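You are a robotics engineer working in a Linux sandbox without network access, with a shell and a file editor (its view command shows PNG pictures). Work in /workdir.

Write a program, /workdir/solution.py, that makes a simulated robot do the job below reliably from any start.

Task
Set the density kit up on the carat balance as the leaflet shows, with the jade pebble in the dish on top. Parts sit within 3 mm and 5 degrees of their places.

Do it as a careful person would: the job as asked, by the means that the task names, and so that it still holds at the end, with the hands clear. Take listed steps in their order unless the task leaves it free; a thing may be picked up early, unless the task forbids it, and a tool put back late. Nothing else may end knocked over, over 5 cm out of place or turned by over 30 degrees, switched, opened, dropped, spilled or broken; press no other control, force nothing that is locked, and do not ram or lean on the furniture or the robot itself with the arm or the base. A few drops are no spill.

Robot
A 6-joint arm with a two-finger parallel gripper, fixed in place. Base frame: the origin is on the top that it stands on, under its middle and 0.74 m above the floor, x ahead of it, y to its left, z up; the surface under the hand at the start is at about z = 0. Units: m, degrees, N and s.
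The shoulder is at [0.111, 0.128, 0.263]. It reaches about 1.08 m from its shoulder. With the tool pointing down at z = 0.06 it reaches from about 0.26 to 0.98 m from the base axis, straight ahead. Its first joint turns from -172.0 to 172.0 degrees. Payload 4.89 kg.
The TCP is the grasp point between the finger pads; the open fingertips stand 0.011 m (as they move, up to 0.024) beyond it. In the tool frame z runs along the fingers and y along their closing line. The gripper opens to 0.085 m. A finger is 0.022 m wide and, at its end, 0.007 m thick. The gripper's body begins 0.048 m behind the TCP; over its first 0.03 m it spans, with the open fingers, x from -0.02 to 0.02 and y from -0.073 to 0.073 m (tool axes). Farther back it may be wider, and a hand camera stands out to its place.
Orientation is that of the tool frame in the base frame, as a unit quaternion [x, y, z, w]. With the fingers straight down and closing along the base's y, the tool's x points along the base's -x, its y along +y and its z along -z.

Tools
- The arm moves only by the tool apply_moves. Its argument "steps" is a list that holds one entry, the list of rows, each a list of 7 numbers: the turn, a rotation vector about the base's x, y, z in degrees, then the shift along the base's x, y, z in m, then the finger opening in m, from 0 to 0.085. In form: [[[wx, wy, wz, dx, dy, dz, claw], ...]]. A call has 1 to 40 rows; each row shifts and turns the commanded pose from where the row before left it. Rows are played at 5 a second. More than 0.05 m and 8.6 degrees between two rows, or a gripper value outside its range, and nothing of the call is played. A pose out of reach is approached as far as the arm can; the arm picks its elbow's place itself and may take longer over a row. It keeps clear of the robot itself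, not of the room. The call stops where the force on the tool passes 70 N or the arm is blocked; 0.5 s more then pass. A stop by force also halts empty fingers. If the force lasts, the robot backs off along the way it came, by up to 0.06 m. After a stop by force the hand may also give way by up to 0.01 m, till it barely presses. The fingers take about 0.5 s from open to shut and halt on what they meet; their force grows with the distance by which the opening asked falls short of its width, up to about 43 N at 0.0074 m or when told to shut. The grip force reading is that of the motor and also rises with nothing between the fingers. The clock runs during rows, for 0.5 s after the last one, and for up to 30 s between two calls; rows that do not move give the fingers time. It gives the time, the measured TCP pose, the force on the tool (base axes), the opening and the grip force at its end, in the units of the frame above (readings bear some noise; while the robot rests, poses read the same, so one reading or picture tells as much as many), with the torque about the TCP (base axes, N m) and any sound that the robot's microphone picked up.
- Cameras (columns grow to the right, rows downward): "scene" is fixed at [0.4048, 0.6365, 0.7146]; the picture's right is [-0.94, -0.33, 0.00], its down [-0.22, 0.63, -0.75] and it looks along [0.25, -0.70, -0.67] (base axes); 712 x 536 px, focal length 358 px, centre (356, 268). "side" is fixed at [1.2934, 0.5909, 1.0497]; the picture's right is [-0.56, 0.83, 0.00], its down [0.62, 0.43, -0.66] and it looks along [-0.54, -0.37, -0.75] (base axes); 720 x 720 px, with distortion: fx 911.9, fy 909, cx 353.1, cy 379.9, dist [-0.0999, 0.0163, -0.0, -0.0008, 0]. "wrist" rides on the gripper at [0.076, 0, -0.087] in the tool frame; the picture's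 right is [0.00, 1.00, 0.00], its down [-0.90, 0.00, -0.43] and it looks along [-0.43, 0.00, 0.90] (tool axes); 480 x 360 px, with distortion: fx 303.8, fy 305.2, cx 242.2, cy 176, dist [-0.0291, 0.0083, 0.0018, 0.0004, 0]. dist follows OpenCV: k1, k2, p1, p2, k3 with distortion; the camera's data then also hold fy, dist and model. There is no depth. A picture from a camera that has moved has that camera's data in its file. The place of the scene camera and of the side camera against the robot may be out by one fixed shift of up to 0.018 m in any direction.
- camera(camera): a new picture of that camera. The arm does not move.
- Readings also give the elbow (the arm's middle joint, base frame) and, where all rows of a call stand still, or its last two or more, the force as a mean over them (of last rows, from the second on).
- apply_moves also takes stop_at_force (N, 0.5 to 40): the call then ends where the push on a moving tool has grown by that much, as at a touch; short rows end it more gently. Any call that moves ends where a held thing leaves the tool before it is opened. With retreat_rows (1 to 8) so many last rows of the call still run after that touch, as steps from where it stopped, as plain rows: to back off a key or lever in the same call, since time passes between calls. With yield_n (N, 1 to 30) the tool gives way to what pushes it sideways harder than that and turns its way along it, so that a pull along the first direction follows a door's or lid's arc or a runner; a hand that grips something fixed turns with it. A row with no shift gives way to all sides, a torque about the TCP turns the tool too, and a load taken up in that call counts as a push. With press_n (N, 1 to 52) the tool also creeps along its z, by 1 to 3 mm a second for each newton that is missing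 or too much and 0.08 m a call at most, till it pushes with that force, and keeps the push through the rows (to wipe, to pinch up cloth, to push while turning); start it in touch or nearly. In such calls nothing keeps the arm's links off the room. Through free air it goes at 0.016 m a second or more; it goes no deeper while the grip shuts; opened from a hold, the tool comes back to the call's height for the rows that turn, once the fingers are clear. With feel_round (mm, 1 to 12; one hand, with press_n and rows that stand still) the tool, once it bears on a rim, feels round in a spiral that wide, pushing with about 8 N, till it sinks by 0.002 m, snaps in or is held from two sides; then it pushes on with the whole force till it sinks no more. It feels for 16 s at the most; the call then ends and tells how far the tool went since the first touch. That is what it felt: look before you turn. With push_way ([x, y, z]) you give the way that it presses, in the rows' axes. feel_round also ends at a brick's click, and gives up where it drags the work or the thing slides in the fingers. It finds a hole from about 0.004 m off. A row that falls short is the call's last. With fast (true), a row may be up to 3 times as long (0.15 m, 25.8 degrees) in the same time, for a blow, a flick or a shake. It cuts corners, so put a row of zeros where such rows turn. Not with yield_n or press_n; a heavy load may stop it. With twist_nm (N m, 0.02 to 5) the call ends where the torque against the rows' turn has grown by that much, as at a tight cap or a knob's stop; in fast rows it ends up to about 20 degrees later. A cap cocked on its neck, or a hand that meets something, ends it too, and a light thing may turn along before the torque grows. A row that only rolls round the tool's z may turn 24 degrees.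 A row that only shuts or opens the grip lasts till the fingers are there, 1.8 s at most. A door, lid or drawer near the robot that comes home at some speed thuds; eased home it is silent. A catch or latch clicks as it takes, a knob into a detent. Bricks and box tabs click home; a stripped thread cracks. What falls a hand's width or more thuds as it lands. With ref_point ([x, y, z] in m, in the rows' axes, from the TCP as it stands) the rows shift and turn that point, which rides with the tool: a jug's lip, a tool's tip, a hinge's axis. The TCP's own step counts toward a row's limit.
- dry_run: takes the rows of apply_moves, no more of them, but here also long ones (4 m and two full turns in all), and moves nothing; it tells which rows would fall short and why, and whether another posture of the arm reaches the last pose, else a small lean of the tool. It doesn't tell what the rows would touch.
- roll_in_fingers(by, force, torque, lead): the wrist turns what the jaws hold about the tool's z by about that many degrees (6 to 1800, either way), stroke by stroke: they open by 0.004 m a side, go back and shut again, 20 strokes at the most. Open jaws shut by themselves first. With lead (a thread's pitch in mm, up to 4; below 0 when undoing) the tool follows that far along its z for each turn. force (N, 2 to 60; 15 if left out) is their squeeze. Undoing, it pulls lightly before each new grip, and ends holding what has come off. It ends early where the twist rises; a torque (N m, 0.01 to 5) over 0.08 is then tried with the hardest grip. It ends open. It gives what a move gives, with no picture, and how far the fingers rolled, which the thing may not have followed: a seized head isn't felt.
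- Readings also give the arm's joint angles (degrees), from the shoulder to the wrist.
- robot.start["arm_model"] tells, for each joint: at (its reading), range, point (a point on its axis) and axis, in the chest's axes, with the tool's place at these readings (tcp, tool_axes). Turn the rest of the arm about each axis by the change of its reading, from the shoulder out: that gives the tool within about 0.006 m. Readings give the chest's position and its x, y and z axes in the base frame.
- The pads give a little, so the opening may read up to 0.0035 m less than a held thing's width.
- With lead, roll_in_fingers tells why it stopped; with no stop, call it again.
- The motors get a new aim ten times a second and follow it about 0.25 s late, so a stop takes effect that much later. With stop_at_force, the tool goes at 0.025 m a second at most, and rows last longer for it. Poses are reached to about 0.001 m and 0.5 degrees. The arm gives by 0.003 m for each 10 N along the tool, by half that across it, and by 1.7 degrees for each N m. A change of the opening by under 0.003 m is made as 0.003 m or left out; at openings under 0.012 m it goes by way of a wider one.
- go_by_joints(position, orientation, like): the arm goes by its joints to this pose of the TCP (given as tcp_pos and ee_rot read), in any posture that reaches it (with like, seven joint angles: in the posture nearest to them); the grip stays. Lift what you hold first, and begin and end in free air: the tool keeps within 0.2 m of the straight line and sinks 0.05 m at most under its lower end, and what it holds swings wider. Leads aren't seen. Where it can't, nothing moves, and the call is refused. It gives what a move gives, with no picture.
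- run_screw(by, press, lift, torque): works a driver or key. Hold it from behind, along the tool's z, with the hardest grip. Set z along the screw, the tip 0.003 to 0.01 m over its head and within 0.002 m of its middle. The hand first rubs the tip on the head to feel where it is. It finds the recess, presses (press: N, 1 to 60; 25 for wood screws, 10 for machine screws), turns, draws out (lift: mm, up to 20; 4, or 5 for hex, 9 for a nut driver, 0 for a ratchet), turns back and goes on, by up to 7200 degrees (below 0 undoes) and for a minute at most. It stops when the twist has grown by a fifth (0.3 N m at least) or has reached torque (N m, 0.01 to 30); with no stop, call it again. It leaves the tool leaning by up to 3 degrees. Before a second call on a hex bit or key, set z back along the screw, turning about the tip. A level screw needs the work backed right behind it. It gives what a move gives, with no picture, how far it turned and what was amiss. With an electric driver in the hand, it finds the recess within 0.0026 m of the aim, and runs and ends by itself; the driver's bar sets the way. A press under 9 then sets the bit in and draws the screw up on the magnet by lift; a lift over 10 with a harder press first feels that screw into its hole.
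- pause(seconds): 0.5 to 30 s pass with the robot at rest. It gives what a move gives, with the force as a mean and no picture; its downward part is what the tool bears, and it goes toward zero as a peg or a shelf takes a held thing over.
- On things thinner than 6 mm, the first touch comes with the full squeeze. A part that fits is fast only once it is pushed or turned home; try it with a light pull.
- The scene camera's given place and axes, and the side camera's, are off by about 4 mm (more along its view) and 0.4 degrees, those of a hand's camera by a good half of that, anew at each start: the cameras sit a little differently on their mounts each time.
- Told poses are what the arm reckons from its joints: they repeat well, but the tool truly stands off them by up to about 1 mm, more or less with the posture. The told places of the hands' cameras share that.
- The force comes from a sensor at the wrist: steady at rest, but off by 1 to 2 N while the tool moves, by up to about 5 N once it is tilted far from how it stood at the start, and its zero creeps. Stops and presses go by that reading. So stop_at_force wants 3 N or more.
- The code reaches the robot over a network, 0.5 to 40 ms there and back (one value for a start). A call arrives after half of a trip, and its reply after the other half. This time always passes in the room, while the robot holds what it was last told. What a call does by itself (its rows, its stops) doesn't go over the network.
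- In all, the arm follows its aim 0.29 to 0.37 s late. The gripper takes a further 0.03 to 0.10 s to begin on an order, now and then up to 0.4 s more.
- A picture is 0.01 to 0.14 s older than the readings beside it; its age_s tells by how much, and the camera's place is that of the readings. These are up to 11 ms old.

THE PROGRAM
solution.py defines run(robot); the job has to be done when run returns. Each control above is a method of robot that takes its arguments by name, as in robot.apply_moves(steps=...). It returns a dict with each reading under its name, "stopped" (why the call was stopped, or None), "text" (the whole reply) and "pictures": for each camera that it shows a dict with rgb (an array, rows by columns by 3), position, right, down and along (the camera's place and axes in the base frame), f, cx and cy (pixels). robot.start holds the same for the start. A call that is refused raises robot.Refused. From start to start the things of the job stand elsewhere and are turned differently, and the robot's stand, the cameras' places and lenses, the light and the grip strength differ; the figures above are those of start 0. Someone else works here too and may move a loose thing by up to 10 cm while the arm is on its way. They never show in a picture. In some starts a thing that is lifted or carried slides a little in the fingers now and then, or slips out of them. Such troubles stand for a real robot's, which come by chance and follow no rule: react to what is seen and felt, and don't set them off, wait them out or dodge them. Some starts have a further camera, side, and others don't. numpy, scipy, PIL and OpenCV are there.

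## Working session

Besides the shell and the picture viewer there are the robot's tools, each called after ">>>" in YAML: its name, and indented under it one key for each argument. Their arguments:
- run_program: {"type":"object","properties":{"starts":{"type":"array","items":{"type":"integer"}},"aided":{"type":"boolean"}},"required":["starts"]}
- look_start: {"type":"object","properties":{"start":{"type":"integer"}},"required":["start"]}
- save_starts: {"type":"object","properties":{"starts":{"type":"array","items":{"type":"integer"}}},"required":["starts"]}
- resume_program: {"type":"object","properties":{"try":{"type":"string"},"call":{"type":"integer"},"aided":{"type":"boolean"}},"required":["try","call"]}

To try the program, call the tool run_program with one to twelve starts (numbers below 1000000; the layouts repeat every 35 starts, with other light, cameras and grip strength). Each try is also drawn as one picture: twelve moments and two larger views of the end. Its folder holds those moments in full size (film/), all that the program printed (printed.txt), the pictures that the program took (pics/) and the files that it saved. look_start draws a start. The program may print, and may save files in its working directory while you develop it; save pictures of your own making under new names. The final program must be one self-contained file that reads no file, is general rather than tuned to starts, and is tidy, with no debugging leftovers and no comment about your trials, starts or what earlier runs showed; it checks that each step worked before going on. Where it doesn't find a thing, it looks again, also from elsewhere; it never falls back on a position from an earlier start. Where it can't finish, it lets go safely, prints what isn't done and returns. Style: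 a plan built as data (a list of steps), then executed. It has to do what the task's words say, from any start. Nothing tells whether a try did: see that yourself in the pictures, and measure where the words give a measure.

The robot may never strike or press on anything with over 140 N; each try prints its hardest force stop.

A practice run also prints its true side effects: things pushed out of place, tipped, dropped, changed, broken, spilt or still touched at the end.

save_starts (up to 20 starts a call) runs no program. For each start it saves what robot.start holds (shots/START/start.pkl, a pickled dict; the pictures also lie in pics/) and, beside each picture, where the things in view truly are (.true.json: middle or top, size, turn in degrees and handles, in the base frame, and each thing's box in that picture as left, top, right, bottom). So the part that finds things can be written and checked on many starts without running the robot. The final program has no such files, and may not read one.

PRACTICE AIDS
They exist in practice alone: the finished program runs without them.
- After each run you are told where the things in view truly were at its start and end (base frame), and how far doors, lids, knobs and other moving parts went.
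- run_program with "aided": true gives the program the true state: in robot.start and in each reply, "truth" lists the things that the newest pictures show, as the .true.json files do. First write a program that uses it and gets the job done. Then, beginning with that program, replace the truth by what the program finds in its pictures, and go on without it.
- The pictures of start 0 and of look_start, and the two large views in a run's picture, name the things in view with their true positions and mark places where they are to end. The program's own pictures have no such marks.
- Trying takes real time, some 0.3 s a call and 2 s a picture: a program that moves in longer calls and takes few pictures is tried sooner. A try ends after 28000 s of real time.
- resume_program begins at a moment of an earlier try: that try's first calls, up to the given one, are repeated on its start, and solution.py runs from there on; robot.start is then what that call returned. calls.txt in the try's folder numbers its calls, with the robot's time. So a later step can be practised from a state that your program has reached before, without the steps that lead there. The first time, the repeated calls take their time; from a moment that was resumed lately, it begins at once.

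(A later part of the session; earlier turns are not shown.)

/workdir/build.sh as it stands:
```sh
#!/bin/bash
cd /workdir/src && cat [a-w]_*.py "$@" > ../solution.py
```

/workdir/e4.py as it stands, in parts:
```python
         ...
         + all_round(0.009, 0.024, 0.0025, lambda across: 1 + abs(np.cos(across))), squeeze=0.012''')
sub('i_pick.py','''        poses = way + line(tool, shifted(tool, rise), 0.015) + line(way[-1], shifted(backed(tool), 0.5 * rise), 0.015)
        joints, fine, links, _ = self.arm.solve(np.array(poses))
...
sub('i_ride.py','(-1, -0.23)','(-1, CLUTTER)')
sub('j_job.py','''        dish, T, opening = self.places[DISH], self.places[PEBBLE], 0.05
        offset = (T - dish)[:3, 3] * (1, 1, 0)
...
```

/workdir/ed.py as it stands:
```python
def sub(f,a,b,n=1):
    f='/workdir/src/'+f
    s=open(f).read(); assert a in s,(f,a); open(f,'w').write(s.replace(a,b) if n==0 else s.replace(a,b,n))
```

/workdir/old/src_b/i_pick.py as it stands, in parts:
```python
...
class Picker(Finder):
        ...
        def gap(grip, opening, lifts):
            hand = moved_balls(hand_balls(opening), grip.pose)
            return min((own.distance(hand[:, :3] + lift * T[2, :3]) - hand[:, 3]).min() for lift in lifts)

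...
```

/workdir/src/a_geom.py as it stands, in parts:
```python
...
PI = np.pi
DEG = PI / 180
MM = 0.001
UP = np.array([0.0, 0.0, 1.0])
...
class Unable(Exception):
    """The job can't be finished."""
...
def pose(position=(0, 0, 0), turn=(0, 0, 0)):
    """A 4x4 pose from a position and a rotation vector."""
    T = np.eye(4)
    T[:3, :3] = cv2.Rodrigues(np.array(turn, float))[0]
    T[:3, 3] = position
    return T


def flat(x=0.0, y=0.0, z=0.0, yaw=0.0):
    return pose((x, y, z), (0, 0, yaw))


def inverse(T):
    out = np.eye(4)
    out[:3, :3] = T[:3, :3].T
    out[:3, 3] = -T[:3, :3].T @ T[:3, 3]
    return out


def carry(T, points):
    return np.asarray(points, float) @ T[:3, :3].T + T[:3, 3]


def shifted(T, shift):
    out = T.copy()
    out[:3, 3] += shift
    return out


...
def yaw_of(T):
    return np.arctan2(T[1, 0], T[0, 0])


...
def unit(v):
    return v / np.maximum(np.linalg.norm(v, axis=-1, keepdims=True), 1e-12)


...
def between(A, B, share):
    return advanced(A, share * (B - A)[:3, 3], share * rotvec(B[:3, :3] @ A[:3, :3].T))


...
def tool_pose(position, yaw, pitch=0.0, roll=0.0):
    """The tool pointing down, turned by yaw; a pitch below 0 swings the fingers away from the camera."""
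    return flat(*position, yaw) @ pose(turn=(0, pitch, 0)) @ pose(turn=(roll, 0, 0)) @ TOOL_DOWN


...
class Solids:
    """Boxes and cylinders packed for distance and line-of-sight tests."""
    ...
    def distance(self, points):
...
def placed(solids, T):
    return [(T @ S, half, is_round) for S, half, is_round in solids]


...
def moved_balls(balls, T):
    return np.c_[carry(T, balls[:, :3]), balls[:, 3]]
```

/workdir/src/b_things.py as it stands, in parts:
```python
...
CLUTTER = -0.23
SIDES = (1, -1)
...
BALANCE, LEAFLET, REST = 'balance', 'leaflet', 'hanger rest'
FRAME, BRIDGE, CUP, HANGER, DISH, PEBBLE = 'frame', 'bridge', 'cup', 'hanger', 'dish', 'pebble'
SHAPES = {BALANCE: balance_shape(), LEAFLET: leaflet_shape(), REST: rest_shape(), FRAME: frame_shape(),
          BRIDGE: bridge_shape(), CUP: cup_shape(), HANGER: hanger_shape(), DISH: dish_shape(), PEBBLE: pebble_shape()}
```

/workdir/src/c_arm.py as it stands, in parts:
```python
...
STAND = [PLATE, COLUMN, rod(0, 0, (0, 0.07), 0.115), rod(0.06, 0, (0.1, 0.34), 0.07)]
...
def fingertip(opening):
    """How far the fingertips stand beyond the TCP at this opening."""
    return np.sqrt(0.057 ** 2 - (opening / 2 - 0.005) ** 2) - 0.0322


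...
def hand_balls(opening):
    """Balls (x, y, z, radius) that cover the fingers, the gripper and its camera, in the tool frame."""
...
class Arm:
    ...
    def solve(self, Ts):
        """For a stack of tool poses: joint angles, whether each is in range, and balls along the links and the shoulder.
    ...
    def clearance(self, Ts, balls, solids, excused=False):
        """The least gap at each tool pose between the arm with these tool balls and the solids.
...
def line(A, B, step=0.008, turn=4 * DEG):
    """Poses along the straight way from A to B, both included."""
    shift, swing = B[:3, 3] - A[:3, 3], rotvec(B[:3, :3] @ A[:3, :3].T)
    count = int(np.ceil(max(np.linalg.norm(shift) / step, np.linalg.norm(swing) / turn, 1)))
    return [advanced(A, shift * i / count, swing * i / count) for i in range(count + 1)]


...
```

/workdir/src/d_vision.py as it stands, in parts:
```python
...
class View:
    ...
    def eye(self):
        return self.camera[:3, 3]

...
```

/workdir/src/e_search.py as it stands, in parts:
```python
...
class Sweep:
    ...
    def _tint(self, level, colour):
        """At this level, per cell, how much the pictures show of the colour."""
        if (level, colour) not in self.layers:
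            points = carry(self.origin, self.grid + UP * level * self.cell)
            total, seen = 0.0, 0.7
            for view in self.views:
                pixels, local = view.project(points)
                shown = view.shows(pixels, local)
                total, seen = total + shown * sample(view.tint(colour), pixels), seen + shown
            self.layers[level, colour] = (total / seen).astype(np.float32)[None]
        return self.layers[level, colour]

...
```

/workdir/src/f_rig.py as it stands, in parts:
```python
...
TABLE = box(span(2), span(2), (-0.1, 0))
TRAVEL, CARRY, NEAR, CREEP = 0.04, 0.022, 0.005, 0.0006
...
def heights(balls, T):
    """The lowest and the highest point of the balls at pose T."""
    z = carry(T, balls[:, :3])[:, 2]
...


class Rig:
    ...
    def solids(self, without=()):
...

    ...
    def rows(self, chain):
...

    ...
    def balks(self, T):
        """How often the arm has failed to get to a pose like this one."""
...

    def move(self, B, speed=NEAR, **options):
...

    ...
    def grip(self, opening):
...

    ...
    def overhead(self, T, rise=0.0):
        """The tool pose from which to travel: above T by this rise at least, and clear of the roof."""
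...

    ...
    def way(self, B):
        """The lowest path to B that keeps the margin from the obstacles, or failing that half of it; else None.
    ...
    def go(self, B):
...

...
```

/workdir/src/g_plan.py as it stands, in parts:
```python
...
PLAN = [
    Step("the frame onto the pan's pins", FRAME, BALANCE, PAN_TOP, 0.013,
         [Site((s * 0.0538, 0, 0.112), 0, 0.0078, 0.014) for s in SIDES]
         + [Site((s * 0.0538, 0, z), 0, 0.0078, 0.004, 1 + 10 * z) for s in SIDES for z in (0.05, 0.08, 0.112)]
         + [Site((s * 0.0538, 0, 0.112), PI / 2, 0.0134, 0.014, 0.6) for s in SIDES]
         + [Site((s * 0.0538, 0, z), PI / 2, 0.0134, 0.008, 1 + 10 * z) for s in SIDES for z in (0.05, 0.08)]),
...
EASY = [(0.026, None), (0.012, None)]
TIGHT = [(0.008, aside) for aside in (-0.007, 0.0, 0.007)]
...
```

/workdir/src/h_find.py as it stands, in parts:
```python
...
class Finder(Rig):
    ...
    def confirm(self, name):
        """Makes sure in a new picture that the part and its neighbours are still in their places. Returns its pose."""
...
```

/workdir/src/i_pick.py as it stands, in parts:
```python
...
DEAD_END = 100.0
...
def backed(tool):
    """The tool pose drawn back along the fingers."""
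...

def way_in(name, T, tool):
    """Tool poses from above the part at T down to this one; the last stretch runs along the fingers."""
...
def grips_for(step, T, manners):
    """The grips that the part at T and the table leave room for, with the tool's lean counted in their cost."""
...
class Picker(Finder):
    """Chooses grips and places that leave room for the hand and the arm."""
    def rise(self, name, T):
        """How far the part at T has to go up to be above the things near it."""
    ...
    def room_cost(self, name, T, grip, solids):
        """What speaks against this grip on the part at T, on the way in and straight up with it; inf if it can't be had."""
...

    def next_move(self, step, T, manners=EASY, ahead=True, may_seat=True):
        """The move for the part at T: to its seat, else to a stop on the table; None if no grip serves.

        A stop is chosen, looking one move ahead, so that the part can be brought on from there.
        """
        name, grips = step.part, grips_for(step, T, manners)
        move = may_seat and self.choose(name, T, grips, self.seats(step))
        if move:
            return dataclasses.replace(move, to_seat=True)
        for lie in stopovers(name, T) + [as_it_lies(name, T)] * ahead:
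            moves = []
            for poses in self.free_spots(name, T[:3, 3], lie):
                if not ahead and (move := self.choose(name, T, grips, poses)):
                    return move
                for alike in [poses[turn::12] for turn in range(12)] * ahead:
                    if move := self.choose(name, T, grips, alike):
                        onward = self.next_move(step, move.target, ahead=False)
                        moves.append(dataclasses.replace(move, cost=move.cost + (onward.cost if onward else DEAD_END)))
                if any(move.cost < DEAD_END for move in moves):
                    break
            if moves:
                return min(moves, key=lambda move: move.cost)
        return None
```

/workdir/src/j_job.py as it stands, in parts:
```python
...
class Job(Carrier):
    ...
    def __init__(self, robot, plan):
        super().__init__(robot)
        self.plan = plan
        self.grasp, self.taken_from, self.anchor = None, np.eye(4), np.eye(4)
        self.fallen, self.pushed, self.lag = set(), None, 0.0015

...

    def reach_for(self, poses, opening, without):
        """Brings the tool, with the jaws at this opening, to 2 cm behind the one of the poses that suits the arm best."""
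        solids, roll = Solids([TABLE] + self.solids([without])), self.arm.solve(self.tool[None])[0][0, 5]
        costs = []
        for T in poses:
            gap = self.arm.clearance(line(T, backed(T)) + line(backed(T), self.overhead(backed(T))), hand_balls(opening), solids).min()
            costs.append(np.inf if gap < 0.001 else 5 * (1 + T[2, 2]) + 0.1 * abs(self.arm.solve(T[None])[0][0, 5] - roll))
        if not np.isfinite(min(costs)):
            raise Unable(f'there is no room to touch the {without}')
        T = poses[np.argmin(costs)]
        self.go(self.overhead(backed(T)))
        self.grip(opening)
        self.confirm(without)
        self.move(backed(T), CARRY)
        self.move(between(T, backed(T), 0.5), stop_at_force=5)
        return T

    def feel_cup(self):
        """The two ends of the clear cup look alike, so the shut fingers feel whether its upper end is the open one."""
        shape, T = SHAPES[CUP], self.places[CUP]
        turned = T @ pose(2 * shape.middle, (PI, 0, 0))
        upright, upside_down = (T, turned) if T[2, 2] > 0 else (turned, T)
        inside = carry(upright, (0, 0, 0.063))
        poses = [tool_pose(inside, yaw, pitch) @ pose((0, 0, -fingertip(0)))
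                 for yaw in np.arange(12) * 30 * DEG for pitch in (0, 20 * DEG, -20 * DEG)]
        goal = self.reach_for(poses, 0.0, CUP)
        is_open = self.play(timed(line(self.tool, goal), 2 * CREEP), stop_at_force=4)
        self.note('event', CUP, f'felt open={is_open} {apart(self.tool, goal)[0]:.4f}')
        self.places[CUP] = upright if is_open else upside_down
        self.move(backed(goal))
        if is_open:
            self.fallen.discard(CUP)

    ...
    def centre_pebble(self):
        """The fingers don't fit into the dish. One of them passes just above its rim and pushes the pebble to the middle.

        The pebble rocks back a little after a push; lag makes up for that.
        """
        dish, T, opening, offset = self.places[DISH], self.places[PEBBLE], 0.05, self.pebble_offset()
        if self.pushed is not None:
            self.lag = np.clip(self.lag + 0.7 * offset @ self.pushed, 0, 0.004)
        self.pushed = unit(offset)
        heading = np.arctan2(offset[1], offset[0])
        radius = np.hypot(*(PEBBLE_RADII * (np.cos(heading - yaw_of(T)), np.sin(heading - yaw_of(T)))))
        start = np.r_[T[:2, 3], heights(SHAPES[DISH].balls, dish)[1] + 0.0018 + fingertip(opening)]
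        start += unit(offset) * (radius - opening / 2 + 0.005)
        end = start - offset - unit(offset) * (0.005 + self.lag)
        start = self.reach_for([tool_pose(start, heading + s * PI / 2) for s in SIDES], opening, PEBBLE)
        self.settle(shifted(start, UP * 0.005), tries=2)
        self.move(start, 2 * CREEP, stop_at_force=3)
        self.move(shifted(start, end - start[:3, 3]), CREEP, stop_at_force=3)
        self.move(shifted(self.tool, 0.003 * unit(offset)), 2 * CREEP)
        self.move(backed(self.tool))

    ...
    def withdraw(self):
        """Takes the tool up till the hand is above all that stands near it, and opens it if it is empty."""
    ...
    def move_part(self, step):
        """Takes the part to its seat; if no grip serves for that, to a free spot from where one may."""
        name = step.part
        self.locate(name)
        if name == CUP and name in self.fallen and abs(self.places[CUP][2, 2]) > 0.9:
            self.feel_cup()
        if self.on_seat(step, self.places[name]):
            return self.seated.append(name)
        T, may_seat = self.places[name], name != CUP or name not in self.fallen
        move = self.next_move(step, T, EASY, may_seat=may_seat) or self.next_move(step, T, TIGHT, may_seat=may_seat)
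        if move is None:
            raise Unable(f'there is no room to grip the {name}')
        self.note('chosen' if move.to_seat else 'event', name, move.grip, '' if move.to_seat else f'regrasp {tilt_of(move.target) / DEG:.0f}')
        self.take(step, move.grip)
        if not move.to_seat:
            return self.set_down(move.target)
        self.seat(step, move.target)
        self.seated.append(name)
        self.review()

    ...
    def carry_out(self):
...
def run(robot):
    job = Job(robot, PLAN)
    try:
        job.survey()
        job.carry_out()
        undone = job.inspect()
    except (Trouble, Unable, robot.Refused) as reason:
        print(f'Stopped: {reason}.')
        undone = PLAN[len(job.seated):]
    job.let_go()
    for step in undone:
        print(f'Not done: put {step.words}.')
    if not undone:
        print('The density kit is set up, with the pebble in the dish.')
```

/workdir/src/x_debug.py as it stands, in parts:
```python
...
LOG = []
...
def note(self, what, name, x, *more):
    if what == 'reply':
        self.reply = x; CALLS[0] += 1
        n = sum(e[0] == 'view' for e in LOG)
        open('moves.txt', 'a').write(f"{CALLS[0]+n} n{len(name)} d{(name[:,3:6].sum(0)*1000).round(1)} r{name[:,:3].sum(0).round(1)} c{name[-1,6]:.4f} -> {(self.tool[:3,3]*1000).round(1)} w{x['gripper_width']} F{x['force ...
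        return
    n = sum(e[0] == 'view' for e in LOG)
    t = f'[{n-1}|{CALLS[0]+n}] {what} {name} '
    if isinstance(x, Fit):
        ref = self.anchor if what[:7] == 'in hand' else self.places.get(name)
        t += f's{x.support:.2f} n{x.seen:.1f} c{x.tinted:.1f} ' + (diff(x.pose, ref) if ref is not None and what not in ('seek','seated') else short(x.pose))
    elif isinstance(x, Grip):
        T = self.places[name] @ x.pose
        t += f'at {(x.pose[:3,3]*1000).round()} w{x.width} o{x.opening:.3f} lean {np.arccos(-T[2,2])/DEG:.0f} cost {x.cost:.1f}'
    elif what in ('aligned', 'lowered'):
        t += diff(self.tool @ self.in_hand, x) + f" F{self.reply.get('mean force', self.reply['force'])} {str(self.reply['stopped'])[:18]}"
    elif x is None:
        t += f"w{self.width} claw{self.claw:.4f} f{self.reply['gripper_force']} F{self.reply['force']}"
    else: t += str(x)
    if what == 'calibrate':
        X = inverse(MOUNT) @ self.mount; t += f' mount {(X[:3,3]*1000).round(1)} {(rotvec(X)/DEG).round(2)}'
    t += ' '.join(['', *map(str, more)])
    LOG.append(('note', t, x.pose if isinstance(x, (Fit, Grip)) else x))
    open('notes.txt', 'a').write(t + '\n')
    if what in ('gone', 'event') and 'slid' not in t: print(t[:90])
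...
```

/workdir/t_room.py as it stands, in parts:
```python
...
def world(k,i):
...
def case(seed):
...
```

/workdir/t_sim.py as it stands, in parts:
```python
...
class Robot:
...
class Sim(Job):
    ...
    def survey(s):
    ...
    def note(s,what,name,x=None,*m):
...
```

```bash
cd /workdir && cat > /tmp/e2.py <<'EOF'
import sys; sys.path.insert(0,'/workdir')
from ed import sub
sub('e_search.py', '''            total, seen = 0.0, 0.7
''', '''            total, seen = np.zeros(points.shape[:2]), 0.7
''')
sub('j_job.py', '''    except (Trouble, Unable, robot.Refused) as reason:
        print(f'Stopped: {reason}.')
''', '''    except Exception as reason:
        job.note('error', '', reason)
        print(f'Stopped: {reason}.')
''')
sub('x_debug.py', '''    n = sum(e[0] == 'view' for e in LOG)
    t = f'[''', '''    if what == 'error': return print(traceback.format_exc()[-500:])
    n = sum(e[0] == 'view' for e in LOG)
    t = f'[''')
EOF
python /tmp/e2.py && export OMP_NUM_THREADS=1 && time python t_sim.py 0.4 11 2>&1 | cut -c1-260
```

```text
0 ok gap 2 put pebble rows 2150 carry 162 >.1:47 >.18:15 0.3s  drop frame t0 [ 0.13 -0.02]; drop frame t90 [ 0.18 -0.01]
1 ok gap 2 put pebble rows 1750 carry 128 >.1:47 >.18:15 0.3s  
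2 ok gap 2 put pebble rows 2060 carry 154 >.1:61 >.18:21 0.4s  drop pebble t0 [-0.22  0.15]
3 FAIL there is no room to grip the dish gap 8 after rows 1492 carry 100 >.1:30 >.18:1 0.4s  drop dish t53 [ 0.08 -0.12]
4 ok gap 2 put pebble rows 2370 carry 184 >.1:46 >.18:15 0.4s {'no free way was found for the arm; tryin': 1} drop frame t93 [0.24 0.02]; drop frame t90 [-0.03 -0.12]
5 ok gap 2 put pebble rows 2529 carry 166 >.1:68 >.18:16 0.4s  drop pebble t0 [-0.11 -0.03]; drop pebble t0 [-0.11 -0.02]; drop pebble t0 [-0.11 -0.  ]
6 ok gap 2 put pebble rows 2293 carry 151 >.1:49 >.18:16 0.3s  drop bridge t90 [0.18 0.05]; regrasp 35
7 ok gap 2 put pebble rows 2098 carry 158 >.1:46 >.18:15 0.4s  drop cup t0 [ 0.07 -0.15]
8 ok gap 2 put pebble rows 2872 carry 216 >.1:76 >.18:28 0.4s  drop frame t90 [0.15 0.04]; drop frame t0 [0.16 0.07]; drop frame t0 [0.16 0.08]; drop dish t0 [-0.12  0.09]; drop pebble t0 [-0.21  0.05]
9 ok gap 2 put pebble rows 1828 carry 134 >.1:66 >.18:23 0.4s  
10 ok gap 2 put pebble rows 2545 carry 173 >.1:50 >.18:16 0.4s  drop frame t90 [ 0.17 -0.07]; drop cup t90 [0.19 0.14]; regrasp 0
11 ok gap 2 put pebble rows 1754 carry 124 >.1:46 >.18:15 0.4s  
12 ok gap 2 put pebble rows 2184 carry 165 >.1:71 >.18:22 0.4s  drop cup t0 [ 0.15 -0.01]
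13 ok gap 2 put pebble rows 4118 carry 259 >.1:55 >.18:16 0.4s  drop bridge t180 [0.15 0.11]; regrasp 90; drop bridge t90 [ 0.19 -0.04]; drop bridge t90 [ 0.15 -0.05]; regrasp 35; drop cup t90 [0.22 0.  ]; regrasp 0; regrasp 94; regrasp 0
14 ok gap 2 put pebble rows 2765 carry 178 >.1:52 >.18:15 0.4s  drop cup t90 [ 0.16 -0.08]; regrasp 90; regrasp 0; regrasp 0; hanger high; drop hanger t62 [-0.25 -0.1 ]
15 FAIL there is no room to grip the pebble gap 2 take pebble rows 2915 carry 199 >.1:71 >.18:19 0.4s  drop frame t93 [0.22 0.07]; regrasp 93; frame high; drop frame t93 [0.25 0.13]; drop hanger t62 [-0.12  0.03]; drop dish t0 [-0.17  0.06]; drop pebble t0 [-0
16 ok gap 2 put pebble rows 1991 carry 146 >.1:52 >.18:17 0.4s  drop hanger t0 [-0.12  0.01]
17 ok gap 2 put pebble rows 2866 carry 193 >.1:68 >.18:22 0.4s  drop cup t90 [ 0.29 -0.04]; regrasp 0; drop pebble t0 [-0.12 -0.1 ]; drop pebble t0 [-0.07 -0.16]
18 ok gap 2 put pebble rows 2249 carry 178 >.1:67 >.18:16 0.4s  drop frame t0 [ 0.17 -0.03]; drop hanger t0 [ 0.08 -0.12]
19 ok gap 2 put pebble rows 1794 carry 135 >.1:65 >.18:22 0.4s  
20 ok gap 2 put pebble rows 2222 carry 141 >.1:46 >.18:17 0.4s  drop bridge t90 [0.2  0.12]; regrasp 35
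21 ok gap 2 put pebble rows 3241 carry 277 >.1:132 >.18:69 1.1s  drop bridge t90 [0.2  0.03]; regrasp 35; bridge high; drop cup t90 [ 0.19 -0.07]; regrasp 90; regrasp 0
22 ok gap 2 put pebble rows 2845 carry 175 >.1:60 >.18:22 0.4s  drop bridge t180 [0.18 0.17]; regrasp 90; drop cup t90 [ 0.34 -0.05]; regrasp 0
23 ok gap 2 put pebble rows 2554 carry 195 >.1:69 >.18:16 0.4s  drop cup t0 [-0.   -0.14]; drop hanger t0 [-0.19  0.1 ]; drop hanger t0 [-0.14  0.03]
24 ok gap 2 put pebble rows 2183 carry 143 >.1:46 >.18:15 0.4s  drop hanger t0 [-0.01 -0.11]; drop hanger t0 [-0.01 -0.12]
25 ok gap 2 put pebble rows 2175 carry 177 >.1:47 >.18:16 0.4s  drop bridge t90 [0.14 0.07]; regrasp 0
26 ok gap 2 put pebble rows 1748 carry 138 >.1:47 >.18:17 0.4s  
27 ok gap 2 put pebble rows 2071 carry 140 >.1:48 >.18:17 0.4s  drop cup t0 [0.19 0.1 ]
28 ok gap 3 take pebble rows 3089 carry 192 >.1:65 >.18:16 0.4s  drop bridge t90 [0.17 0.1 ]; regrasp 35; drop bridge t90 [0.19 0.05]; regrasp 35; drop pebble t0 [-0.26  0.02]
29 ok gap 2 put pebble rows 2257 carry 164 >.1:55 >.18:17 0.4s  drop cup t0 [-0.04 -0.14]; drop pebble t0 [-0.2   0.09]
30 ok gap 2 put pebble rows 1836 carry 147 >.1:53 >.18:17 0.4s  
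31 ok gap 2 put pebble rows 2412 carry 246 >.1:121 >.18:65 0.4s  drop cup t90 [0.04 0.21]; regrasp 0; cup high
32 FAIL there is no room to grip the pebble gap 3 take dish rows 2929 carry 202 >.1:43 >.18:9 0.4s  drop dish t180 [-0.08 -0.12]; regrasp 180; regrasp 75; drop dish t180 [ 0.02 -0.13]; regrasp 75; drop pebble t0 [-0.14 -0.02]
33 ok gap 2 put pebble rows 2937 carry 204 >.1:70 >.18:24 0.4s  drop bridge t90 [ 0.22 -0.11]; regrasp 90; drop hanger t94 [-0.17  0.07]; regrasp 0; drop pebble t0 [-0.13 -0.02]
34 ok gap 2 put pebble rows 2376 carry 189 >.1:71 >.18:27 0.4s  drop dish t180 [-0.12  0.03]; regrasp 75
real	7m16.568s
user	13m27.226s
sys	0m4.026s
```

```bash
cd /workdir && git status 2>/dev/null | head -1; grep -n "walls_round\|def balks\|except Exception" src/*.py; cat t_room.py
```

```text
src/f_rig.py:94:    def balks(self, T):
src/h_find.py:17:def walls_round(bench):
src/h_find.py:49:                    self.room = walls_round(flat(*T[:2, 3], 0, yaw_of(T)))
src/h_find.py:70:        self.room = walls_round(self.bench)
src/j_job.py:340:    except Exception as reason:
src/x_debug.py:45:    except Exception: print(traceback.format_exc()[-600:])
from t_sim import *
def world(k,i):
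    r=Robot(k,0,0); r.pending=None; r.doing=''; j=r.job=Sim(r,PLAN); j.places=dict(r.truth); j.bench=j.places[BALANCE]; j.room.append(box(span(2),(-1,-.41),(0,2),j.bench))
    for st in PLAN[:i]: j.places[st.part]=j.places[st.onto]@flat(z=st.height); j.seated.append(st.part)
    return j
def case(seed):
    rng=np.random.default_rng(seed); k=rng.integers(35); i=[0,1,2,2,3,4,4,5,5][seed%9]; j=world(k,i); n=PLAN[i].part; sh=SHAPES[n]
    S=Solids(j.things([n])+[(PLATE[0],PLATE[1]+.1*UP,False)])
    while True:
        li=rng.integers(len(sh.lies)); T=j.bench@flat(rng.uniform(-.2,.2),rng.uniform(-.19,.22),0,rng.uniform(0,7))@sh.lies[li]
        if seed>=1000:
            T=j.bench@flat(rng.uniform(-.085,.085),rng.uniform(-.085,.085),PLATE_TOP+.001,rng.uniform(0,7))@sh.lies[li]
            if i==0: T=shifted(T,UP*.017)
        g=S.gaps(moved_balls(sh.balls,T)[None])[0]
        if 0<g<.03: break
    j.places[n]=T; return j,PLAN[i],T,g,k
def test(seed):
    j,st,T,g,k=case(seed); t=time.time(); m=j.next_move(st,T) or j.next_move(st,T,TIGHT)
    return seed,k,st.part,round(tilt_of(T)/DEG),carry(inverse(j.bench)@T,SHAPES[st.part].middle)[:2].round(2),round(g*1000),m is not None and m.cost<DEAD_END,round(time.time()-t)
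if __name__=='__main__':
    with Pool(2) as P: R=P.map(test,eval(sys.argv[1]),1)
    C=collections.defaultdict(list)
    for r in R: C[r[2],r[3]].append(r[6])
    print({k:f'{sum(v)}/{len(v)}' for k,v in sorted(C.items())})
    print(*[f'{r[:6]} {r[7]}s' .replace('np.int64','').replace('array','') for r in R if not r[6]],sep='\n')
```

```bash
cd /workdir && cat > t_fail.py <<'EOF'
"""states at which t_sim stops: t_fail.py P SEED layouts -> /tmp/fail_K.pkl"""
from t_sim import *
def grab(a):
    k,p,seed=a; r=Robot(k,p,seed); r.pending=None; r.doing='survey'; j=r.job=Sim(r,PLAN)
    with contextlib.redirect_stdout(io.StringIO()):
        try: j.survey(); j.carry_out(); return
        except (Trouble,Unable) as e: pickle.dump((k,j.places,j.seated,j.tool),open(f'/tmp/fail_{k}_{seed}.pkl','wb'))
    B=inverse(j.bench)
    print(k,PLAN[len(j.seated)].part,'base',B[:2,3].round(2),{n:(carry(B@T,SHAPES[n].middle)[:2].round(3).tolist(),round(yaw_of(B@T)/DEG)) for n,T in j.places.items() if n not in j.seated and n!=BALANCE})
if __name__=='__main__':
    with Pool(2) as P: P.map(grab,[(int(k),float(sys.argv[1]),int(sys.argv[2])) for k in sys.argv[3:]],1)
EOF
export OMP_NUM_THREADS=1; python t_fail.py 0.4 11 3 15 32
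```

```text
3 dish base [-0.6   0.06] {'leaflet': ([-0.073, -0.291], 1), 'hanger rest': ([-0.229, -0.018], 171), 'pebble': ([-0.167, 0.172], 167), 'dish': ([0.084, -0.125], -67)}
32 pebble base [0.6  0.11] {'leaflet': ([0.071, -0.298], 2), 'hanger rest': ([-0.22, -0.029], 0), 'pebble': ([-0.139, -0.023], 1)}
15 pebble base [0.6  0.11] {'leaflet': ([-0.081, -0.244], -2), 'hanger rest': ([-0.22, -0.029], 0), 'pebble': ([-0.118, -0.021], 50)}
```

```bash
cd /workdir && export OMP_NUM_THREADS=1; sed -i 's/j.room.append(box(span(2),(-1,-.41),(0,2),j.bench))/j.room=walls_round(j.bench)/' t_room.py; time timeout 560 python t_room.py "list(range(0,180))"
```

```text
real	9m20.011s
user	0m0.341s
sys	0m0.027s
```

```bash
cd /workdir && pkill -f t_room.py; cat > t_why.py <<'EOF'
from t_room import *
def load(f):
    k,places,seated,tool=pickle.load(open(f,'rb')); j=world(k,0); j.places=places; j.seated=seated; j.tool=j.robot.T=tool; j.robot.truth=dict(places); return j,PLAN[len(seated)]
if __name__=='__main__':
  for f in sys.argv[1:]:
    j,st=load(f); n=st.part; T=j.places[n]; S=Solids(j.solids([n])); rows=[]
    for g in grips_for(st,T,EASY)+grips_for(st,T,TIGHT):
        tool=T@g.pose; way=way_in(n,T,tool)[::-2]; rise=UP*j.rise(n,T)
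        a=j.arm.clearance(np.array(way),g.hand,S); b=j.arm.clearance(np.array(line(tool,shifted(tool,rise),.015)),g.hand,S); c=j.arm.clearance(np.array(line(way[-1],shifted(backed(tool),.5*rise),.015)),g.hand,S)
        rows.append((a[0],a.min(),b.min(),c.min(),np.degrees(np.arccos(-tool[2,2])),np.degrees(yaw_of(inverse(j.bench)@tool)),g.opening))
    R=np.array(rows); print(f,len(R),'rise',rise[2]); R[:,:4]*=1000
    print(R[np.argsort(-R[:,0])[:8]].round(2)); print(R[np.argsort(-R[:,:4].min(1))[:3]].round(2))
EOF
OMP_NUM_THREADS=1 python t_why.py /tmp/fail_*_11.pkl
```

```text
/tmp/fail_15_11.pkl 1440 rise 0.24785016497282317
[[   0.53    0.53    0.53   12.17   15.   -160.47    0.03]
 [   0.21    0.21    0.21   11.55   15.   -160.47    0.03]
 [  -1.22   -1.22   -1.22    6.05   15.    154.51    0.03]
 [  -1.22   -1.22   -1.22    6.05   15.    -25.49    0.03]
 [  -1.54   -1.54   -1.54    3.2    15.    -25.49    0.04]
 [  -1.54   -1.54   -1.54    3.2    15.    154.51    0.04]
 [  -1.81   -1.81   -1.81    6.7    15.    -25.49    0.03]
 [  -1.81   -1.81   -1.81    6.7    15.    154.51    0.03]]
[[   0.53    0.53    0.53   12.17   15.   -160.47    0.03]
 [   0.21    0.21    0.21   11.55   15.   -160.47    0.03]
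 [  -1.22   -1.22   -1.22    6.05   15.    154.51    0.03]]
/tmp/fail_32_11.pkl 1440 rise 0.24756048490663324
[[  -2.2    -2.2    -2.2     4.64    0.   -163.74    0.03]
 [  -2.24   -2.24   -2.24   11.29   60.    -73.77    0.03]
 [  -2.38   -2.38   -2.38   10.16   60.    -73.77    0.03]
 [  -2.92   -2.92   -2.92    3.94    0.    -13.74    0.03]
 [  -2.97   -2.97   -2.97    9.46   60.    -73.77    0.04]
 [  -4.17   -4.17   -4.17    8.91   60.    -73.77    0.04]
 [  -4.17   -4.17   -4.17   -0.31    0.   -148.74    0.03]
 [  -4.18   -4.18   -4.18   -1.18    0.    151.26    0.03]]
[[  -2.2    -2.2    -2.2     4.64    0.   -163.74    0.03]
 [  -2.24   -2.24   -2.24   11.29   60.    -73.77    0.03]
 [  -2.38   -2.38   -2.38   10.16   60.    -73.77    0.03]]
/tmp/fail_3_11.pkl 236 rise 0.23449869115908759
[[  -1.09   -1.09   -1.09   11.85   11.93 -166.03    0.05]
 [  -1.09   -1.09   -1.09    9.88   11.93   13.97    0.05]
 [  -1.45   -1.45   -1.45    9.     19.08   17.15    0.05]
 [  -1.45   -1.45   -1.45    6.73   19.08 -162.85    0.05]
 [  -2.31   -2.31   -2.31   12.     19.08 -169.22    0.05]
 [  -2.31   -2.31   -2.31   12.     19.08   10.78    0.05]
 [  -2.78   -2.78   -2.78   10.28   11.93 -166.03    0.05]
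 [  -2.78   -2.78   -2.78    8.51   11.93   13.97    0.05]]
[[  -1.09   -1.09   -1.09   11.85   11.93 -166.03    0.05]
 [  -1.09   -1.09   -1.09    9.88   11.93   13.97    0.05]
 [  -1.45   -1.45   -1.45    9.     19.08   17.15    0.05]]
```

```bash
cd /workdir && cat > t_room2.py <<'EOF'
from t_room import *
if __name__=='__main__':
    with Pool(2) as P:
        for r in P.imap_unordered(test,eval(sys.argv[1]),1): print(r[0],r[1],r[2],r[3],r[4].tolist(),r[5],'OK' if r[6] else 'NO',r[7],flush=True)
EOF
export OMP_NUM_THREADS=1; nohup python t_room2.py "list(range(0,225))+list(range(1000,1090))" > /tmp/room2.txt 2>&1 &
sleep 240; wc -l /tmp/room2.txt; grep NO /tmp/room2.txt; sort -k9 -n -r /tmp/room2.txt | head -5
```

```text
88 /tmp/room2.txt
15 32 dish 53 [0.13, -0.05] 13 NO 13
8 25 pebble 0 [-0.05, -0.15] 16 NO 54
17 25 pebble 0 [-0.11, -0.03] 10 NO 58
39 34 cup 90 [0.02, -0.13] 3 NO 18
69 1 dish 53 [0.13, 0.03] 12 NO 13
17 25 pebble 0 [-0.11, -0.03] 10 NO 58
8 25 pebble 0 [-0.05, -0.15] 16 NO 54
38 8 cup 89 [0.13, 0.02] 2 OK 27
48 4 cup 90 [0.15, 0.05] 16 OK 24
39 34 cup 90 [0.02, -0.13] 3 NO 18
```

```bash
cd /workdir && cat > /tmp/e3.py <<'EOF'
import sys; sys.path.insert(0,'/workdir')
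from ed import sub
sub('i_pick.py', '''    def next_move(self, step''', '''    def pushes(self, name, T):
        """The shifts by which the part at T can slide freely, those first that bring it farthest into the open."""
        body, middle = moved_balls(SHAPES[name].balls, T), carry(T, SHAPES[name].middle)
        solids, options = Solids(STAND + self.solids([name])), []
        for heading, far in itertools.product(np.arange(24) * 15 * DEG, (0.03, 0.06, 0.09)):
            push = self.bench[:3, :3] @ carry(flat(yaw=heading), (far, 0, 0)) * (1, 1, 0)
            gaps = solids.gaps(np.array([body + np.r_[share * push + 0.002 * UP, 0] for share in np.linspace(0, 1, 10)]))
            headroom = solids.distance(np.array([middle, middle + push]) * (1, 1, 0) + 0.12 * UP)
            if gaps.min() > min(gaps[0], 0) - MM and CLUTTER < carry(inverse(self.bench), middle + push)[1] < 0.22:
                options.append((min(gaps[-1], 0.04) + min(headroom[1], 0.12) - 0.1 * far, push))
        return [push for _, push in sorted(options, key=lambda option: -option[0])]

    def push_poses(self, name, T, push):
        """The tool poses from which the tips of the shut fingers have room to make this push."""
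        shape, hand, solids = SHAPES[name], hand_balls(0.0), Solids([TABLE] + self.solids([name]))
        body, middle = moved_balls(shape.balls, T), carry(T, shape.middle)
        behind = ((middle - body[:, :3]) @ unit(push) + body[:, 3]).max() + 0.015
        tip = np.r_[(middle - behind * unit(push))[:2], heights(shape.balls, T)[0] + 0.01]
        Ts = np.array([tool_pose(tip, yaw, pitch) @ pose((0, 0, -fingertip(0)))
                       for yaw in np.arange(24) * 15 * DEG for pitch in np.arange(-45, 46, 15) * DEG])
        for share in (0, 1, 0.5, 0.25, 0.75):
            moved = Ts + pose(share * (push + 0.006 * unit(push))) - np.eye(4)
            Ts = Ts[self.arm.clearance(moved, hand, solids) > MM] if len(Ts) else Ts
        return [tool for tool in Ts if shape.gap(moved_balls(hand, inverse(T) @ tool)) > MM]

    def next_move(self, step''')
EOF
python /tmp/e3.py; cat > t_shove.py <<'EOF'
from t_why import *
def one(seed):
    if isinstance(seed,str): j,st=load(seed); T=j.places[st.part]
    else: j,st,T,g,k=case(seed)
    t=time.time(); n=st.part; P=j.pushes(n,T); res=None
    for i,p in enumerate(P):
        if (Ts:=j.push_poses(n,T,p)): res=(i,p,len(Ts)); break
    dt=time.time()-t
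    if res is None: return f'{seed} {n} no push of {len(P)} {dt:.0f}s'
    T2=shifted(T,res[1]); B=inverse(j.bench)
    if T[2,3]>.05 and np.abs(carry(B@T2,SHAPES[n].middle)[:2]).max()>.095: return f'{seed} {n} push off {(B[:3,:3]@res[1]).round(3)} {res[0]}/{len(P)} {dt:.0f}s'
    j.places[n]=T2; m=j.next_move(st,T2) or j.next_move(st,T2,TIGHT)
    return f'{seed} {n} at {carry(B@T,SHAPES[n].middle)[:2].round(2)} push {(B[:3,:3]@res[1]).round(3)} {res[0]}/{len(P)} poses {res[2]} {dt:.0f}s -> {m is not None and m.cost<DEAD_END}'
if __name__=='__main__':
    S=[int(l.split()[0]) for l in open('/tmp/room2.txt') if ' NO ' in l]+glob.glob('/tmp/fail_*.pkl')
    with Pool(2) as P:
        for o in P.imap(one,eval(sys.argv[1]) if sys.argv[1:] else S): print(o,flush=True)
EOF
sleep 500; wc -l /tmp/room2.txt; grep NO /tmp/room2.txt
```

```text
220 /tmp/room2.txt
15 32 dish 53 [0.13, -0.05] 13 NO 13
8 25 pebble 0 [-0.05, -0.15] 16 NO 54
17 25 pebble 0 [-0.11, -0.03] 10 NO 58
39 34 cup 90 [0.02, -0.13] 3 NO 18
69 1 dish 53 [0.13, 0.03] 12 NO 13
116 8 pebble 0 [-0.07, -0.12] 17 NO 37
151 25 pebble 0 [-0.03, -0.11] 13 NO 55
156 34 cup 0 [-0.2, -0.15] 0 NO 42
161 34 pebble 0 [0.04, -0.12] 18 NO 55
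169 31 pebble 0 [0.1, -0.0] 4 NO 45
196 8 pebble 0 [-0.19, -0.08] 7 NO 38
```

```bash
cd /workdir && for i in $(seq 56); do pgrep -f t_room2.py >/dev/null || break; sleep 10; done; wc -l /tmp/room2.txt; grep -c NO /tmp/room2.txt
```

```text
315 /tmp/room2.txt
17
```

```bash
cd /workdir && export OMP_NUM_THREADS=1; tail -90 /tmp/room2.txt | grep NO; timeout 570 python t_shove.py
```

```text
1004 25 dish 53 [-0.05, -0.08] 3 NO 34
1014 20 dish 0 [-0.05, 0.03] 0 NO 41
1006 18 pebble 0 [0.05, -0.03] 1 NO 105
1031 31 dish 180 [-0.06, -0.04] 0 NO 63
1040 10 dish 53 [-0.05, 0.06] 2 NO 36
1051 3 pebble 0 [0.01, -0.03] 1 NO 103
15 dish at [ 0.13 -0.05] push [ 0.064 -0.064  0.   ] 5/43 poses 4 0s -> True
8 pebble at [-0.05 -0.15] push [-0.026  0.015  0.   ] 4/35 poses 2 0s -> False
17 pebble no push of 28 1s
39 cup at [ 0.02 -0.13] push [-0.03 -0.   -0.  ] 0/8 poses 3 0s -> False
69 dish at [0.13 0.03] push [ 0.064  0.064 -0.   ] 5/41 poses 4 0s -> True
116 pebble no push of 32 1s
151 pebble no push of 30 1s
156 cup no push of 32 0s
161 pebble at [ 0.04 -0.12] push [-0.029 -0.008 -0.   ] 3/30 poses 1 0s -> False
169 pebble at [ 0.1 -0. ] push [-0.    0.06  0.  ] 33/39 poses 5 2s -> True
196 pebble no push of 34 1s
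1004 dish push off [-0.087 -0.023  0.   ] 9/53 0s
1014 dish no push of 24 2s
1006 pebble at [ 0.05 -0.03] push [-0.03 -0.    0.  ] 29/31 poses 10 2s -> False
1031 dish push off [ 0.023 -0.087  0.   ] 1/28 0s
1040 dish push off [-0.    0.09  0.  ] 2/34 0s
1051 pebble no push of 9 1s
/tmp/fail_32_11.pkl pebble no push of 28 2s
/tmp/fail_15_11.pkl pebble no push of 33 2s
/tmp/fail_3_11.pkl dish at [ 0.08 -0.12] push [ 0.09  0.   -0.  ] 0/37 poses 34 0s -> True
```

```bash
cd /workdir && cat > t_why2.py <<'EOF'
from t_why import *
def one(seed):
    if isinstance(seed,str): j,st=load(seed); T=j.places[st.part]
    else: j,st,T,g,k=case(seed)
    n=st.part; S=Solids(j.solids([n])); B=inverse(j.bench); rows=[]
    G=grips_for(st,T,EASY)+grips_for(st,T,TIGHT); tools=np.array([T@g.pose for g in G]); _,fine,links,_=j.arm.solve(tools)
    for g,tool,f,L in zip(G,tools,fine,links):
        if not f: continue
        hb=moved_balls(g.hand,tool); d=S.distance(hb[:,:3])-hb[:,3]; a=S.distance(L[:,:3])-L[:,3]-.005
        w=hb[d.argmin()] if d.min()<a.min() else L[a.argmin()]
        who=min(((Solids(placed(SHAPES[m].solids,P)).distance(w[None,:3])[0],m) for m,P in j.places.items() if m!=n))[1]
        rows.append((min(d.min(),a.min(),j.arm.stand.gaps(hb[None])[0]),f"{'hand'+str((g.hand[d.argmin(),:3]*1000).round().astype(int).tolist()) if d.min()<a.min() else 'arm%d'%a.argmin()} {who} lean{np.degrees(np.arccos(-tool[2,2])):.0f} rc{j.room_cost(n,T,g,S) if min(d.min(),a.min())>0 else -1:.1f}"))
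    rows.sort(key=lambda r:-r[0])
    return f"{seed} {n} {carry(B@T,SHAPES[n].middle)[:2].round(2)} leaflet v{(B@j.places[LEAFLET])[1,3]:.3f} rest {(B@j.places[REST])[:2,3].round(2)} base {B[:2,3].round(2)} fine {fine.sum()}/{len(G)}\n"+'\n'.join(f'     {r[0]*1000:.1f} {r[1]}' for r in rows[:3])
if __name__=='__main__':
    with Pool(2) as P:
        for o in P.imap(one,[8,17,39,116,151,156,161,196,169,1006,1014,'/tmp/fail_32_11.pkl']): print(o,flush=True)
EOF
OMP_NUM_THREADS=1 python t_why2.py
```

```text
8 pebble [-0.05 -0.15] leaflet v-0.171 rest [-0.22 -0.03] base [-0.6  -0.09] fine 317/1440
     3.6 hand[5, 23, 10] leaflet lean30 rcinf
     3.6 hand[-5, -23, 10] leaflet lean30 rcinf
     2.4 hand[5, 23, 10] leaflet lean30 rcinf
17 pebble [-0.11 -0.03] leaflet v-0.171 rest [-0.22 -0.03] base [-0.6  -0.09] fine 446/1440
     -10.6 hand[8, -40, -26] balance lean15 rc-1.0
     -10.6 hand[-8, 40, -26] balance lean15 rc-1.0
     -10.7 hand[8, -42, -27] balance lean30 rc-1.0
39 cup [ 0.02 -0.13] leaflet v-0.169 rest [-0.22 -0.03] base [-0.6  -0.08] fine 161/424
     -4.8 hand[8, -32, 17] leaflet lean15 rc-1.0
     -4.8 hand[-8, 32, 17] leaflet lean15 rc-1.0
     -5.2 hand[5, -36, 6] leaflet lean47 rc-1.0
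116 pebble [-0.07 -0.12] leaflet v-0.158 rest [-0.22 -0.03] base [-0.55 -0.14] fine 168/960
     -16.0 hand[0, 0, -197] hanger lean30 rc-1.0
     -16.0 hand[0, 0, -197] hanger lean30 rc-1.0
     -16.0 hand[0, 0, -197] hanger lean30 rc-1.0
151 pebble [-0.03 -0.11] leaflet v-0.171 rest [-0.22 -0.03] base [-0.6  -0.09] fine 428/1440
     -6.2 hand[-12, 21, -32] balance lean15 rc-1.0
     -9.8 hand[-12, 23, -32] balance lean15 rc-1.0
     -9.9 hand[-8, 49, -29] balance lean15 rc-1.0
156 cup [-0.2  -0.15] leaflet v-0.169 rest [-0.22 -0.03] base [-0.6  -0.08] fine 92/1368
     9.6 hand[-8, -54, -31] leaflet lean60 rcinf
     7.2 hand[-8, -54, -31] leaflet lean60 rcinf
     5.9 hand[-8, -56, -32] leaflet lean60 rcinf
161 pebble [ 0.04 -0.12] leaflet v-0.169 rest [-0.22 -0.03] base [-0.6  -0.08] fine 731/1392
     0.9 hand[-12, -23, -19] balance lean0 rcinf
     -1.7 arm9 leaflet lean15 rc-1.0
     -2.5 hand[-12, 23, -19] balance lean0 rc-1.0
196 pebble [-0.19 -0.08] leaflet v-0.158 rest [-0.22 -0.03] base [-0.55 -0.14] fine 136/960
     -6.3 hand[8, 40, -26] hanger rest lean30 rc-1.0
     -6.6 hand[0, 23, -87] hanger rest lean30 rc-1.0
     -8.2 hand[12, 25, -20] hanger rest lean30 rc-1.0
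169 pebble [ 0.1 -0. ] leaflet v-0.190 rest [-0.22 -0.03] base [-0.55 -0.13] fine 837/960
     -1.1 hand[8, -16, 21] balance lean45 rc-1.0
     -2.2 hand[8, -16, 21] balance lean45 rc-1.0
     -2.2 hand[8, -16, 21] balance lean45 rc-1.0
1006 pebble [ 0.05 -0.03] leaflet v-0.176 rest [-0.22 -0.03] base [-0.55 -0.09] fine 1820/2160
     -0.6 hand[8, 16, 21] balance lean30 rc-1.0
     -1.2 hand[-8, -16, 21] frame lean45 rc-1.0
     -1.2 hand[8, 16, 21] frame lean45 rc-1.0
1014 dish [-0.05  0.03] leaflet v-0.189 rest [-0.25 -0.  ] base [-0.6  -0.08] fine 932/1128
     -0.8 hand[-8, -26, 19] frame lean30 rc-1.0
     -1.3 hand[-48, -9, -93] hanger lean15 rc-1.0
     -1.6 hand[-8, -26, 19] frame lean45 rc-1.0
/tmp/fail_32_11.pkl pebble [-0.14 -0.02] leaflet v-0.204 rest [-0.22 -0.03] base [0.6  0.11] fine 1246/1440
     -2.2 arm11 dish lean0 rc-1.0
     -2.2 hand[-8, 20, 15] hanger rest lean60 rc-1.0
     -2.4 hand[-5, 19, 10] hanger rest lean60 rc-1.0
```

```bash
cd /workdir && cat > /tmp/e4.py <<'EOF'
import sys,re; sys.path.insert(0,'/workdir')
from ed import sub
s=open('/workdir/src/i_pick.py').read()
a=s.index('    def pushes(self'); b=s.index('    def next_move(self')
s=s[:a]+s[b:]
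s+='''
    def best_touch(self, poses, opening, name):
        """Of these tool poses at a part, the one that suits the arm best and that it has room to get to; else None."""
        solids, roll = Solids([TABLE] + self.solids([name])), self.arm.solve(self.tool[None])[0][0, 5]
        for T in sorted(poses, key=lambda T: 5 * T[2, 2] + 0.1 * abs(self.arm.solve(T[None])[0][0, 5] - roll) + self.balks(T)):
            way = line(T, backed(T)) + line(backed(T), self.overhead(backed(T)))
            if self.arm.clearance(way, hand_balls(opening), solids).min() > MM:
                return T
        return None

    def pushes(self, name, T):
        """The shifts by which the part at T can slide freely, those first that bring it farthest into the open."""
        body, middle = moved_balls(SHAPES[name].balls, T), carry(T, SHAPES[name].middle)
        solids, options = Solids(STAND + self.solids([name])), []
        for heading, far in itertools.product(np.arange(24) * 15 * DEG, (0.03, 0.06, 0.09)):
            push = carry(flat(yaw=yaw_of(self.bench) + heading), (far, 0, 0))
            gaps = solids.gaps(np.array([body + np.r_[share * push + 0.002 * UP, 0] for share in np.linspace(0, 1, 10)]))
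            headroom = solids.distance(np.array([(*(middle + push)[:2], 0.12)]))[0]
            if gaps.min() > min(gaps[0], 0) - MM and CLUTTER < carry(inverse(self.bench), middle + push)[1] < 0.22:
                options.append((min(gaps[-1], 0.04) + min(headroom, 0.12) - 0.1 * far, push))
        return [push for _, push in sorted(options, key=lambda option: -option[0])]

    def next_push(self, name, T):
        """The best push that the tips of the shut fingers have room to give the part at T: its start and its shift."""
        shape, hand, solids = SHAPES[name], hand_balls(0.0), Solids([TABLE] + self.solids([name]))
        body, middle = moved_balls(shape.balls, T), carry(T, shape.middle)
        for push in self.pushes(name, T):
            behind = ((middle - body[:, :3]) @ unit(push) + body[:, 3]).max() + 0.015
            tip = np.r_[(middle - behind * unit(push))[:2], heights(shape.balls, T)[0] + 0.01]
            starts = [tool_pose(tip, yaw, pitch) @ pose((0, 0, -fingertip(0)))
                      for yaw in np.arange(24) * 15 * DEG for pitch in np.arange(-45, 46, 15) * DEG]
            starts = [start for start in starts if shape.gap(moved_balls(hand, inverse(T) @ start)) > MM
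                      and self.arm.clearance(line(start, shifted(start, push), 0.015), hand, solids).min() > MM]
            if (start := self.best_touch(starts, 0.0, name)) is not None:
                return start, push
        raise Unable(f'there is no room to grip the {name}, or to push it into the open')
'''
open('/workdir/src/i_pick.py','w').write(s)
s=open('/workdir/src/j_job.py').read()
a=s.index('    def reach_for(self'); b=s.index('    def feel_cup(self')
s=s[:a]+'''    def reach_for(self, T, opening, name):
        """Brings the tool, with the jaws at this opening, to 2 cm behind the pose T at a part."""
        if T is None:
            raise Unable(f'there is no room to touch the {name}')
        self.go(self.overhead(backed(T)))
        self.grip(opening)
        self.confirm(name)
        self.move(backed(T), CARRY)
        self.move(between(T, backed(T), 0.5), stop_at_force=5)

    def shove(self, name):
        """Pushes a part that no grip gets at toward the open."""
        self.shoves += 1
        if self.shoves > 6:
            raise Unable(f'there is no room to grip the {name}')
        start, push = self.next_push(name, self.places[name])
        self.note('event', name, f'shove {(inverse(self.bench)[:3, :3] @ push).round(3)}')
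        self.reach_for(start, 0.0, name)
        self.move(start, NEAR / 2, stop_at_force=4)
        self.lost.add(name)
        self.move(shifted(start, push), NEAR / 2, stop_at_force=6)
        self.places[name] = shifted(self.places[name], push - 0.006 * unit(push))
        self.move(shifted(self.tool, -0.005 * unit(push)))
        self.withdraw()

'''+s[b:]
open('/workdir/src/j_job.py','w').write(s)
sub('j_job.py','''        goal = self.reach_for(poses, 0.0, CUP)
''','''        goal = self.best_touch(poses, 0.0, CUP)
        self.reach_for(goal, 0.0, CUP)
''')
sub('j_job.py','''        start = self.reach_for([tool_pose(start, heading + s * PI / 2) for s in SIDES], opening, PEBBLE)
''','''        start = self.best_touch([tool_pose(start, heading + s * PI / 2) for s in SIDES], opening, PEBBLE)
        self.reach_for(start, opening, PEBBLE)
''')
sub('j_job.py','''        if move is None:
            raise Unable(f'there is no room to grip the {name}')
''','''        if move is None:
            return self.shove(name)
''')
sub('j_job.py','''self.fallen, self.pushed, self.lag = set(), None, 0.0015''','''self.fallen, self.shoves, self.pushed, self.lag = set(), 0, None, 0.0015''')
EOF
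python /tmp/e4.py; cat > t_shove.py <<'EOF'
from t_why import *
def one(seed):
    if isinstance(seed,str): j,st=load(seed); T=j.places[st.part]
    else: j,st,T,g,k=case(seed)
    n=st.part; B=inverse(j.bench); out=f'{seed} {n} at {carry(B@T,SHAPES[n].middle)[:2].round(2)}'
    for _ in range(4):
        t=time.time()
        try: s,p=j.next_push(n,T)
        except Unable: return out+f' no push {time.time()-t:.0f}s'
        out+=f' push {(B[:3,:3]@p)[:2].round(3)} {time.time()-t:.0f}s'
        T=j.places[n]=shifted(T,p-.006*unit(p))
        if T[2,3]>.05 and np.abs(carry(B@T,SHAPES[n].middle)[:2]).max()>.095: return out+' off'
        if j.next_move(st,T) or j.next_move(st,T,TIGHT): return out+' GOOD'
    return out+' still none'
if __name__=='__main__':
    S=[int(l.split()[0]) for l in open('/tmp/room2.txt') if ' NO ' in l]+glob.glob('/tmp/fail_*.pkl')
    with Pool(2) as P:
        for o in P.imap(one,eval(sys.argv[1]) if sys.argv[1:] else S): print(o,flush=True)
EOF
OMP_NUM_THREADS=1 timeout 570 python t_shove.py
```

```text
15 dish at [ 0.13 -0.05] push [ 0.064 -0.064] 2s GOOD
8 pebble at [-0.05 -0.15] push [-0.026  0.015] 1s no push 4s
17 pebble at [-0.11 -0.03] no push 3s
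39 cup at [ 0.02 -0.13] push [-0.03 -0.  ] 0s push [-0.03 -0.  ] 0s push [-0.03 -0.  ] 0s no push 1s
69 dish at [0.13 0.03] push [0.064 0.064] 2s GOOD
116 pebble at [-0.07 -0.12] no push 4s
151 pebble at [-0.03 -0.11] no push 4s
156 cup at [-0.2  -0.15] no push 2s
161 pebble at [ 0.04 -0.12] push [-0.029 -0.008] 1s push [-0.03 -0.  ] 1s no push 4s
169 pebble at [ 0.1 -0. ] push [0.   0.06] 8s GOOD
196 pebble at [-0.19 -0.08] no push 4s
1004 dish at [-0.05 -0.08] push [-0.087 -0.023] 2s off
1014 dish at [-0.05  0.03] no push 5s
1006 pebble at [ 0.05 -0.03] push [-0.03 -0.  ] 8s no push 4s
1031 dish at [-0.06 -0.04] push [ 0.023 -0.087] 1s off
1040 dish at [-0.05  0.06] push [-0.    0.09] 1s off
1051 pebble at [ 0.01 -0.03] no push 3s
/tmp/fail_32_11.pkl pebble at [-0.14 -0.02] push [ 0.008 -0.029] 5s push [0.008 0.029] 3s no push 6s
/tmp/fail_15_11.pkl pebble at [-0.12 -0.02] no push 8s
/tmp/fail_3_11.pkl dish at [ 0.08 -0.12] push [0.09 0.  ] 1s GOOD
```

```bash
cd /workdir && cat > src/x_shove.py <<'EOF'


# development only: pretends once per part that no grip serves, to practise the push
SHOVED = {FRAME, HANGER}
_next_move = Picker.next_move
def next_move(self, step, T, manners=EASY, ahead=True, may_seat=True):
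    if step.part not in SHOVED:
        if manners is TIGHT: SHOVED.add(step.part)
        return None
    return _next_move(self, step, T, manners, ahead, may_seat)
Picker.next_move = next_move
EOF
./build.sh x_debug.py x_shove.py && python -c "import solution"
```

```text
(no output)
```

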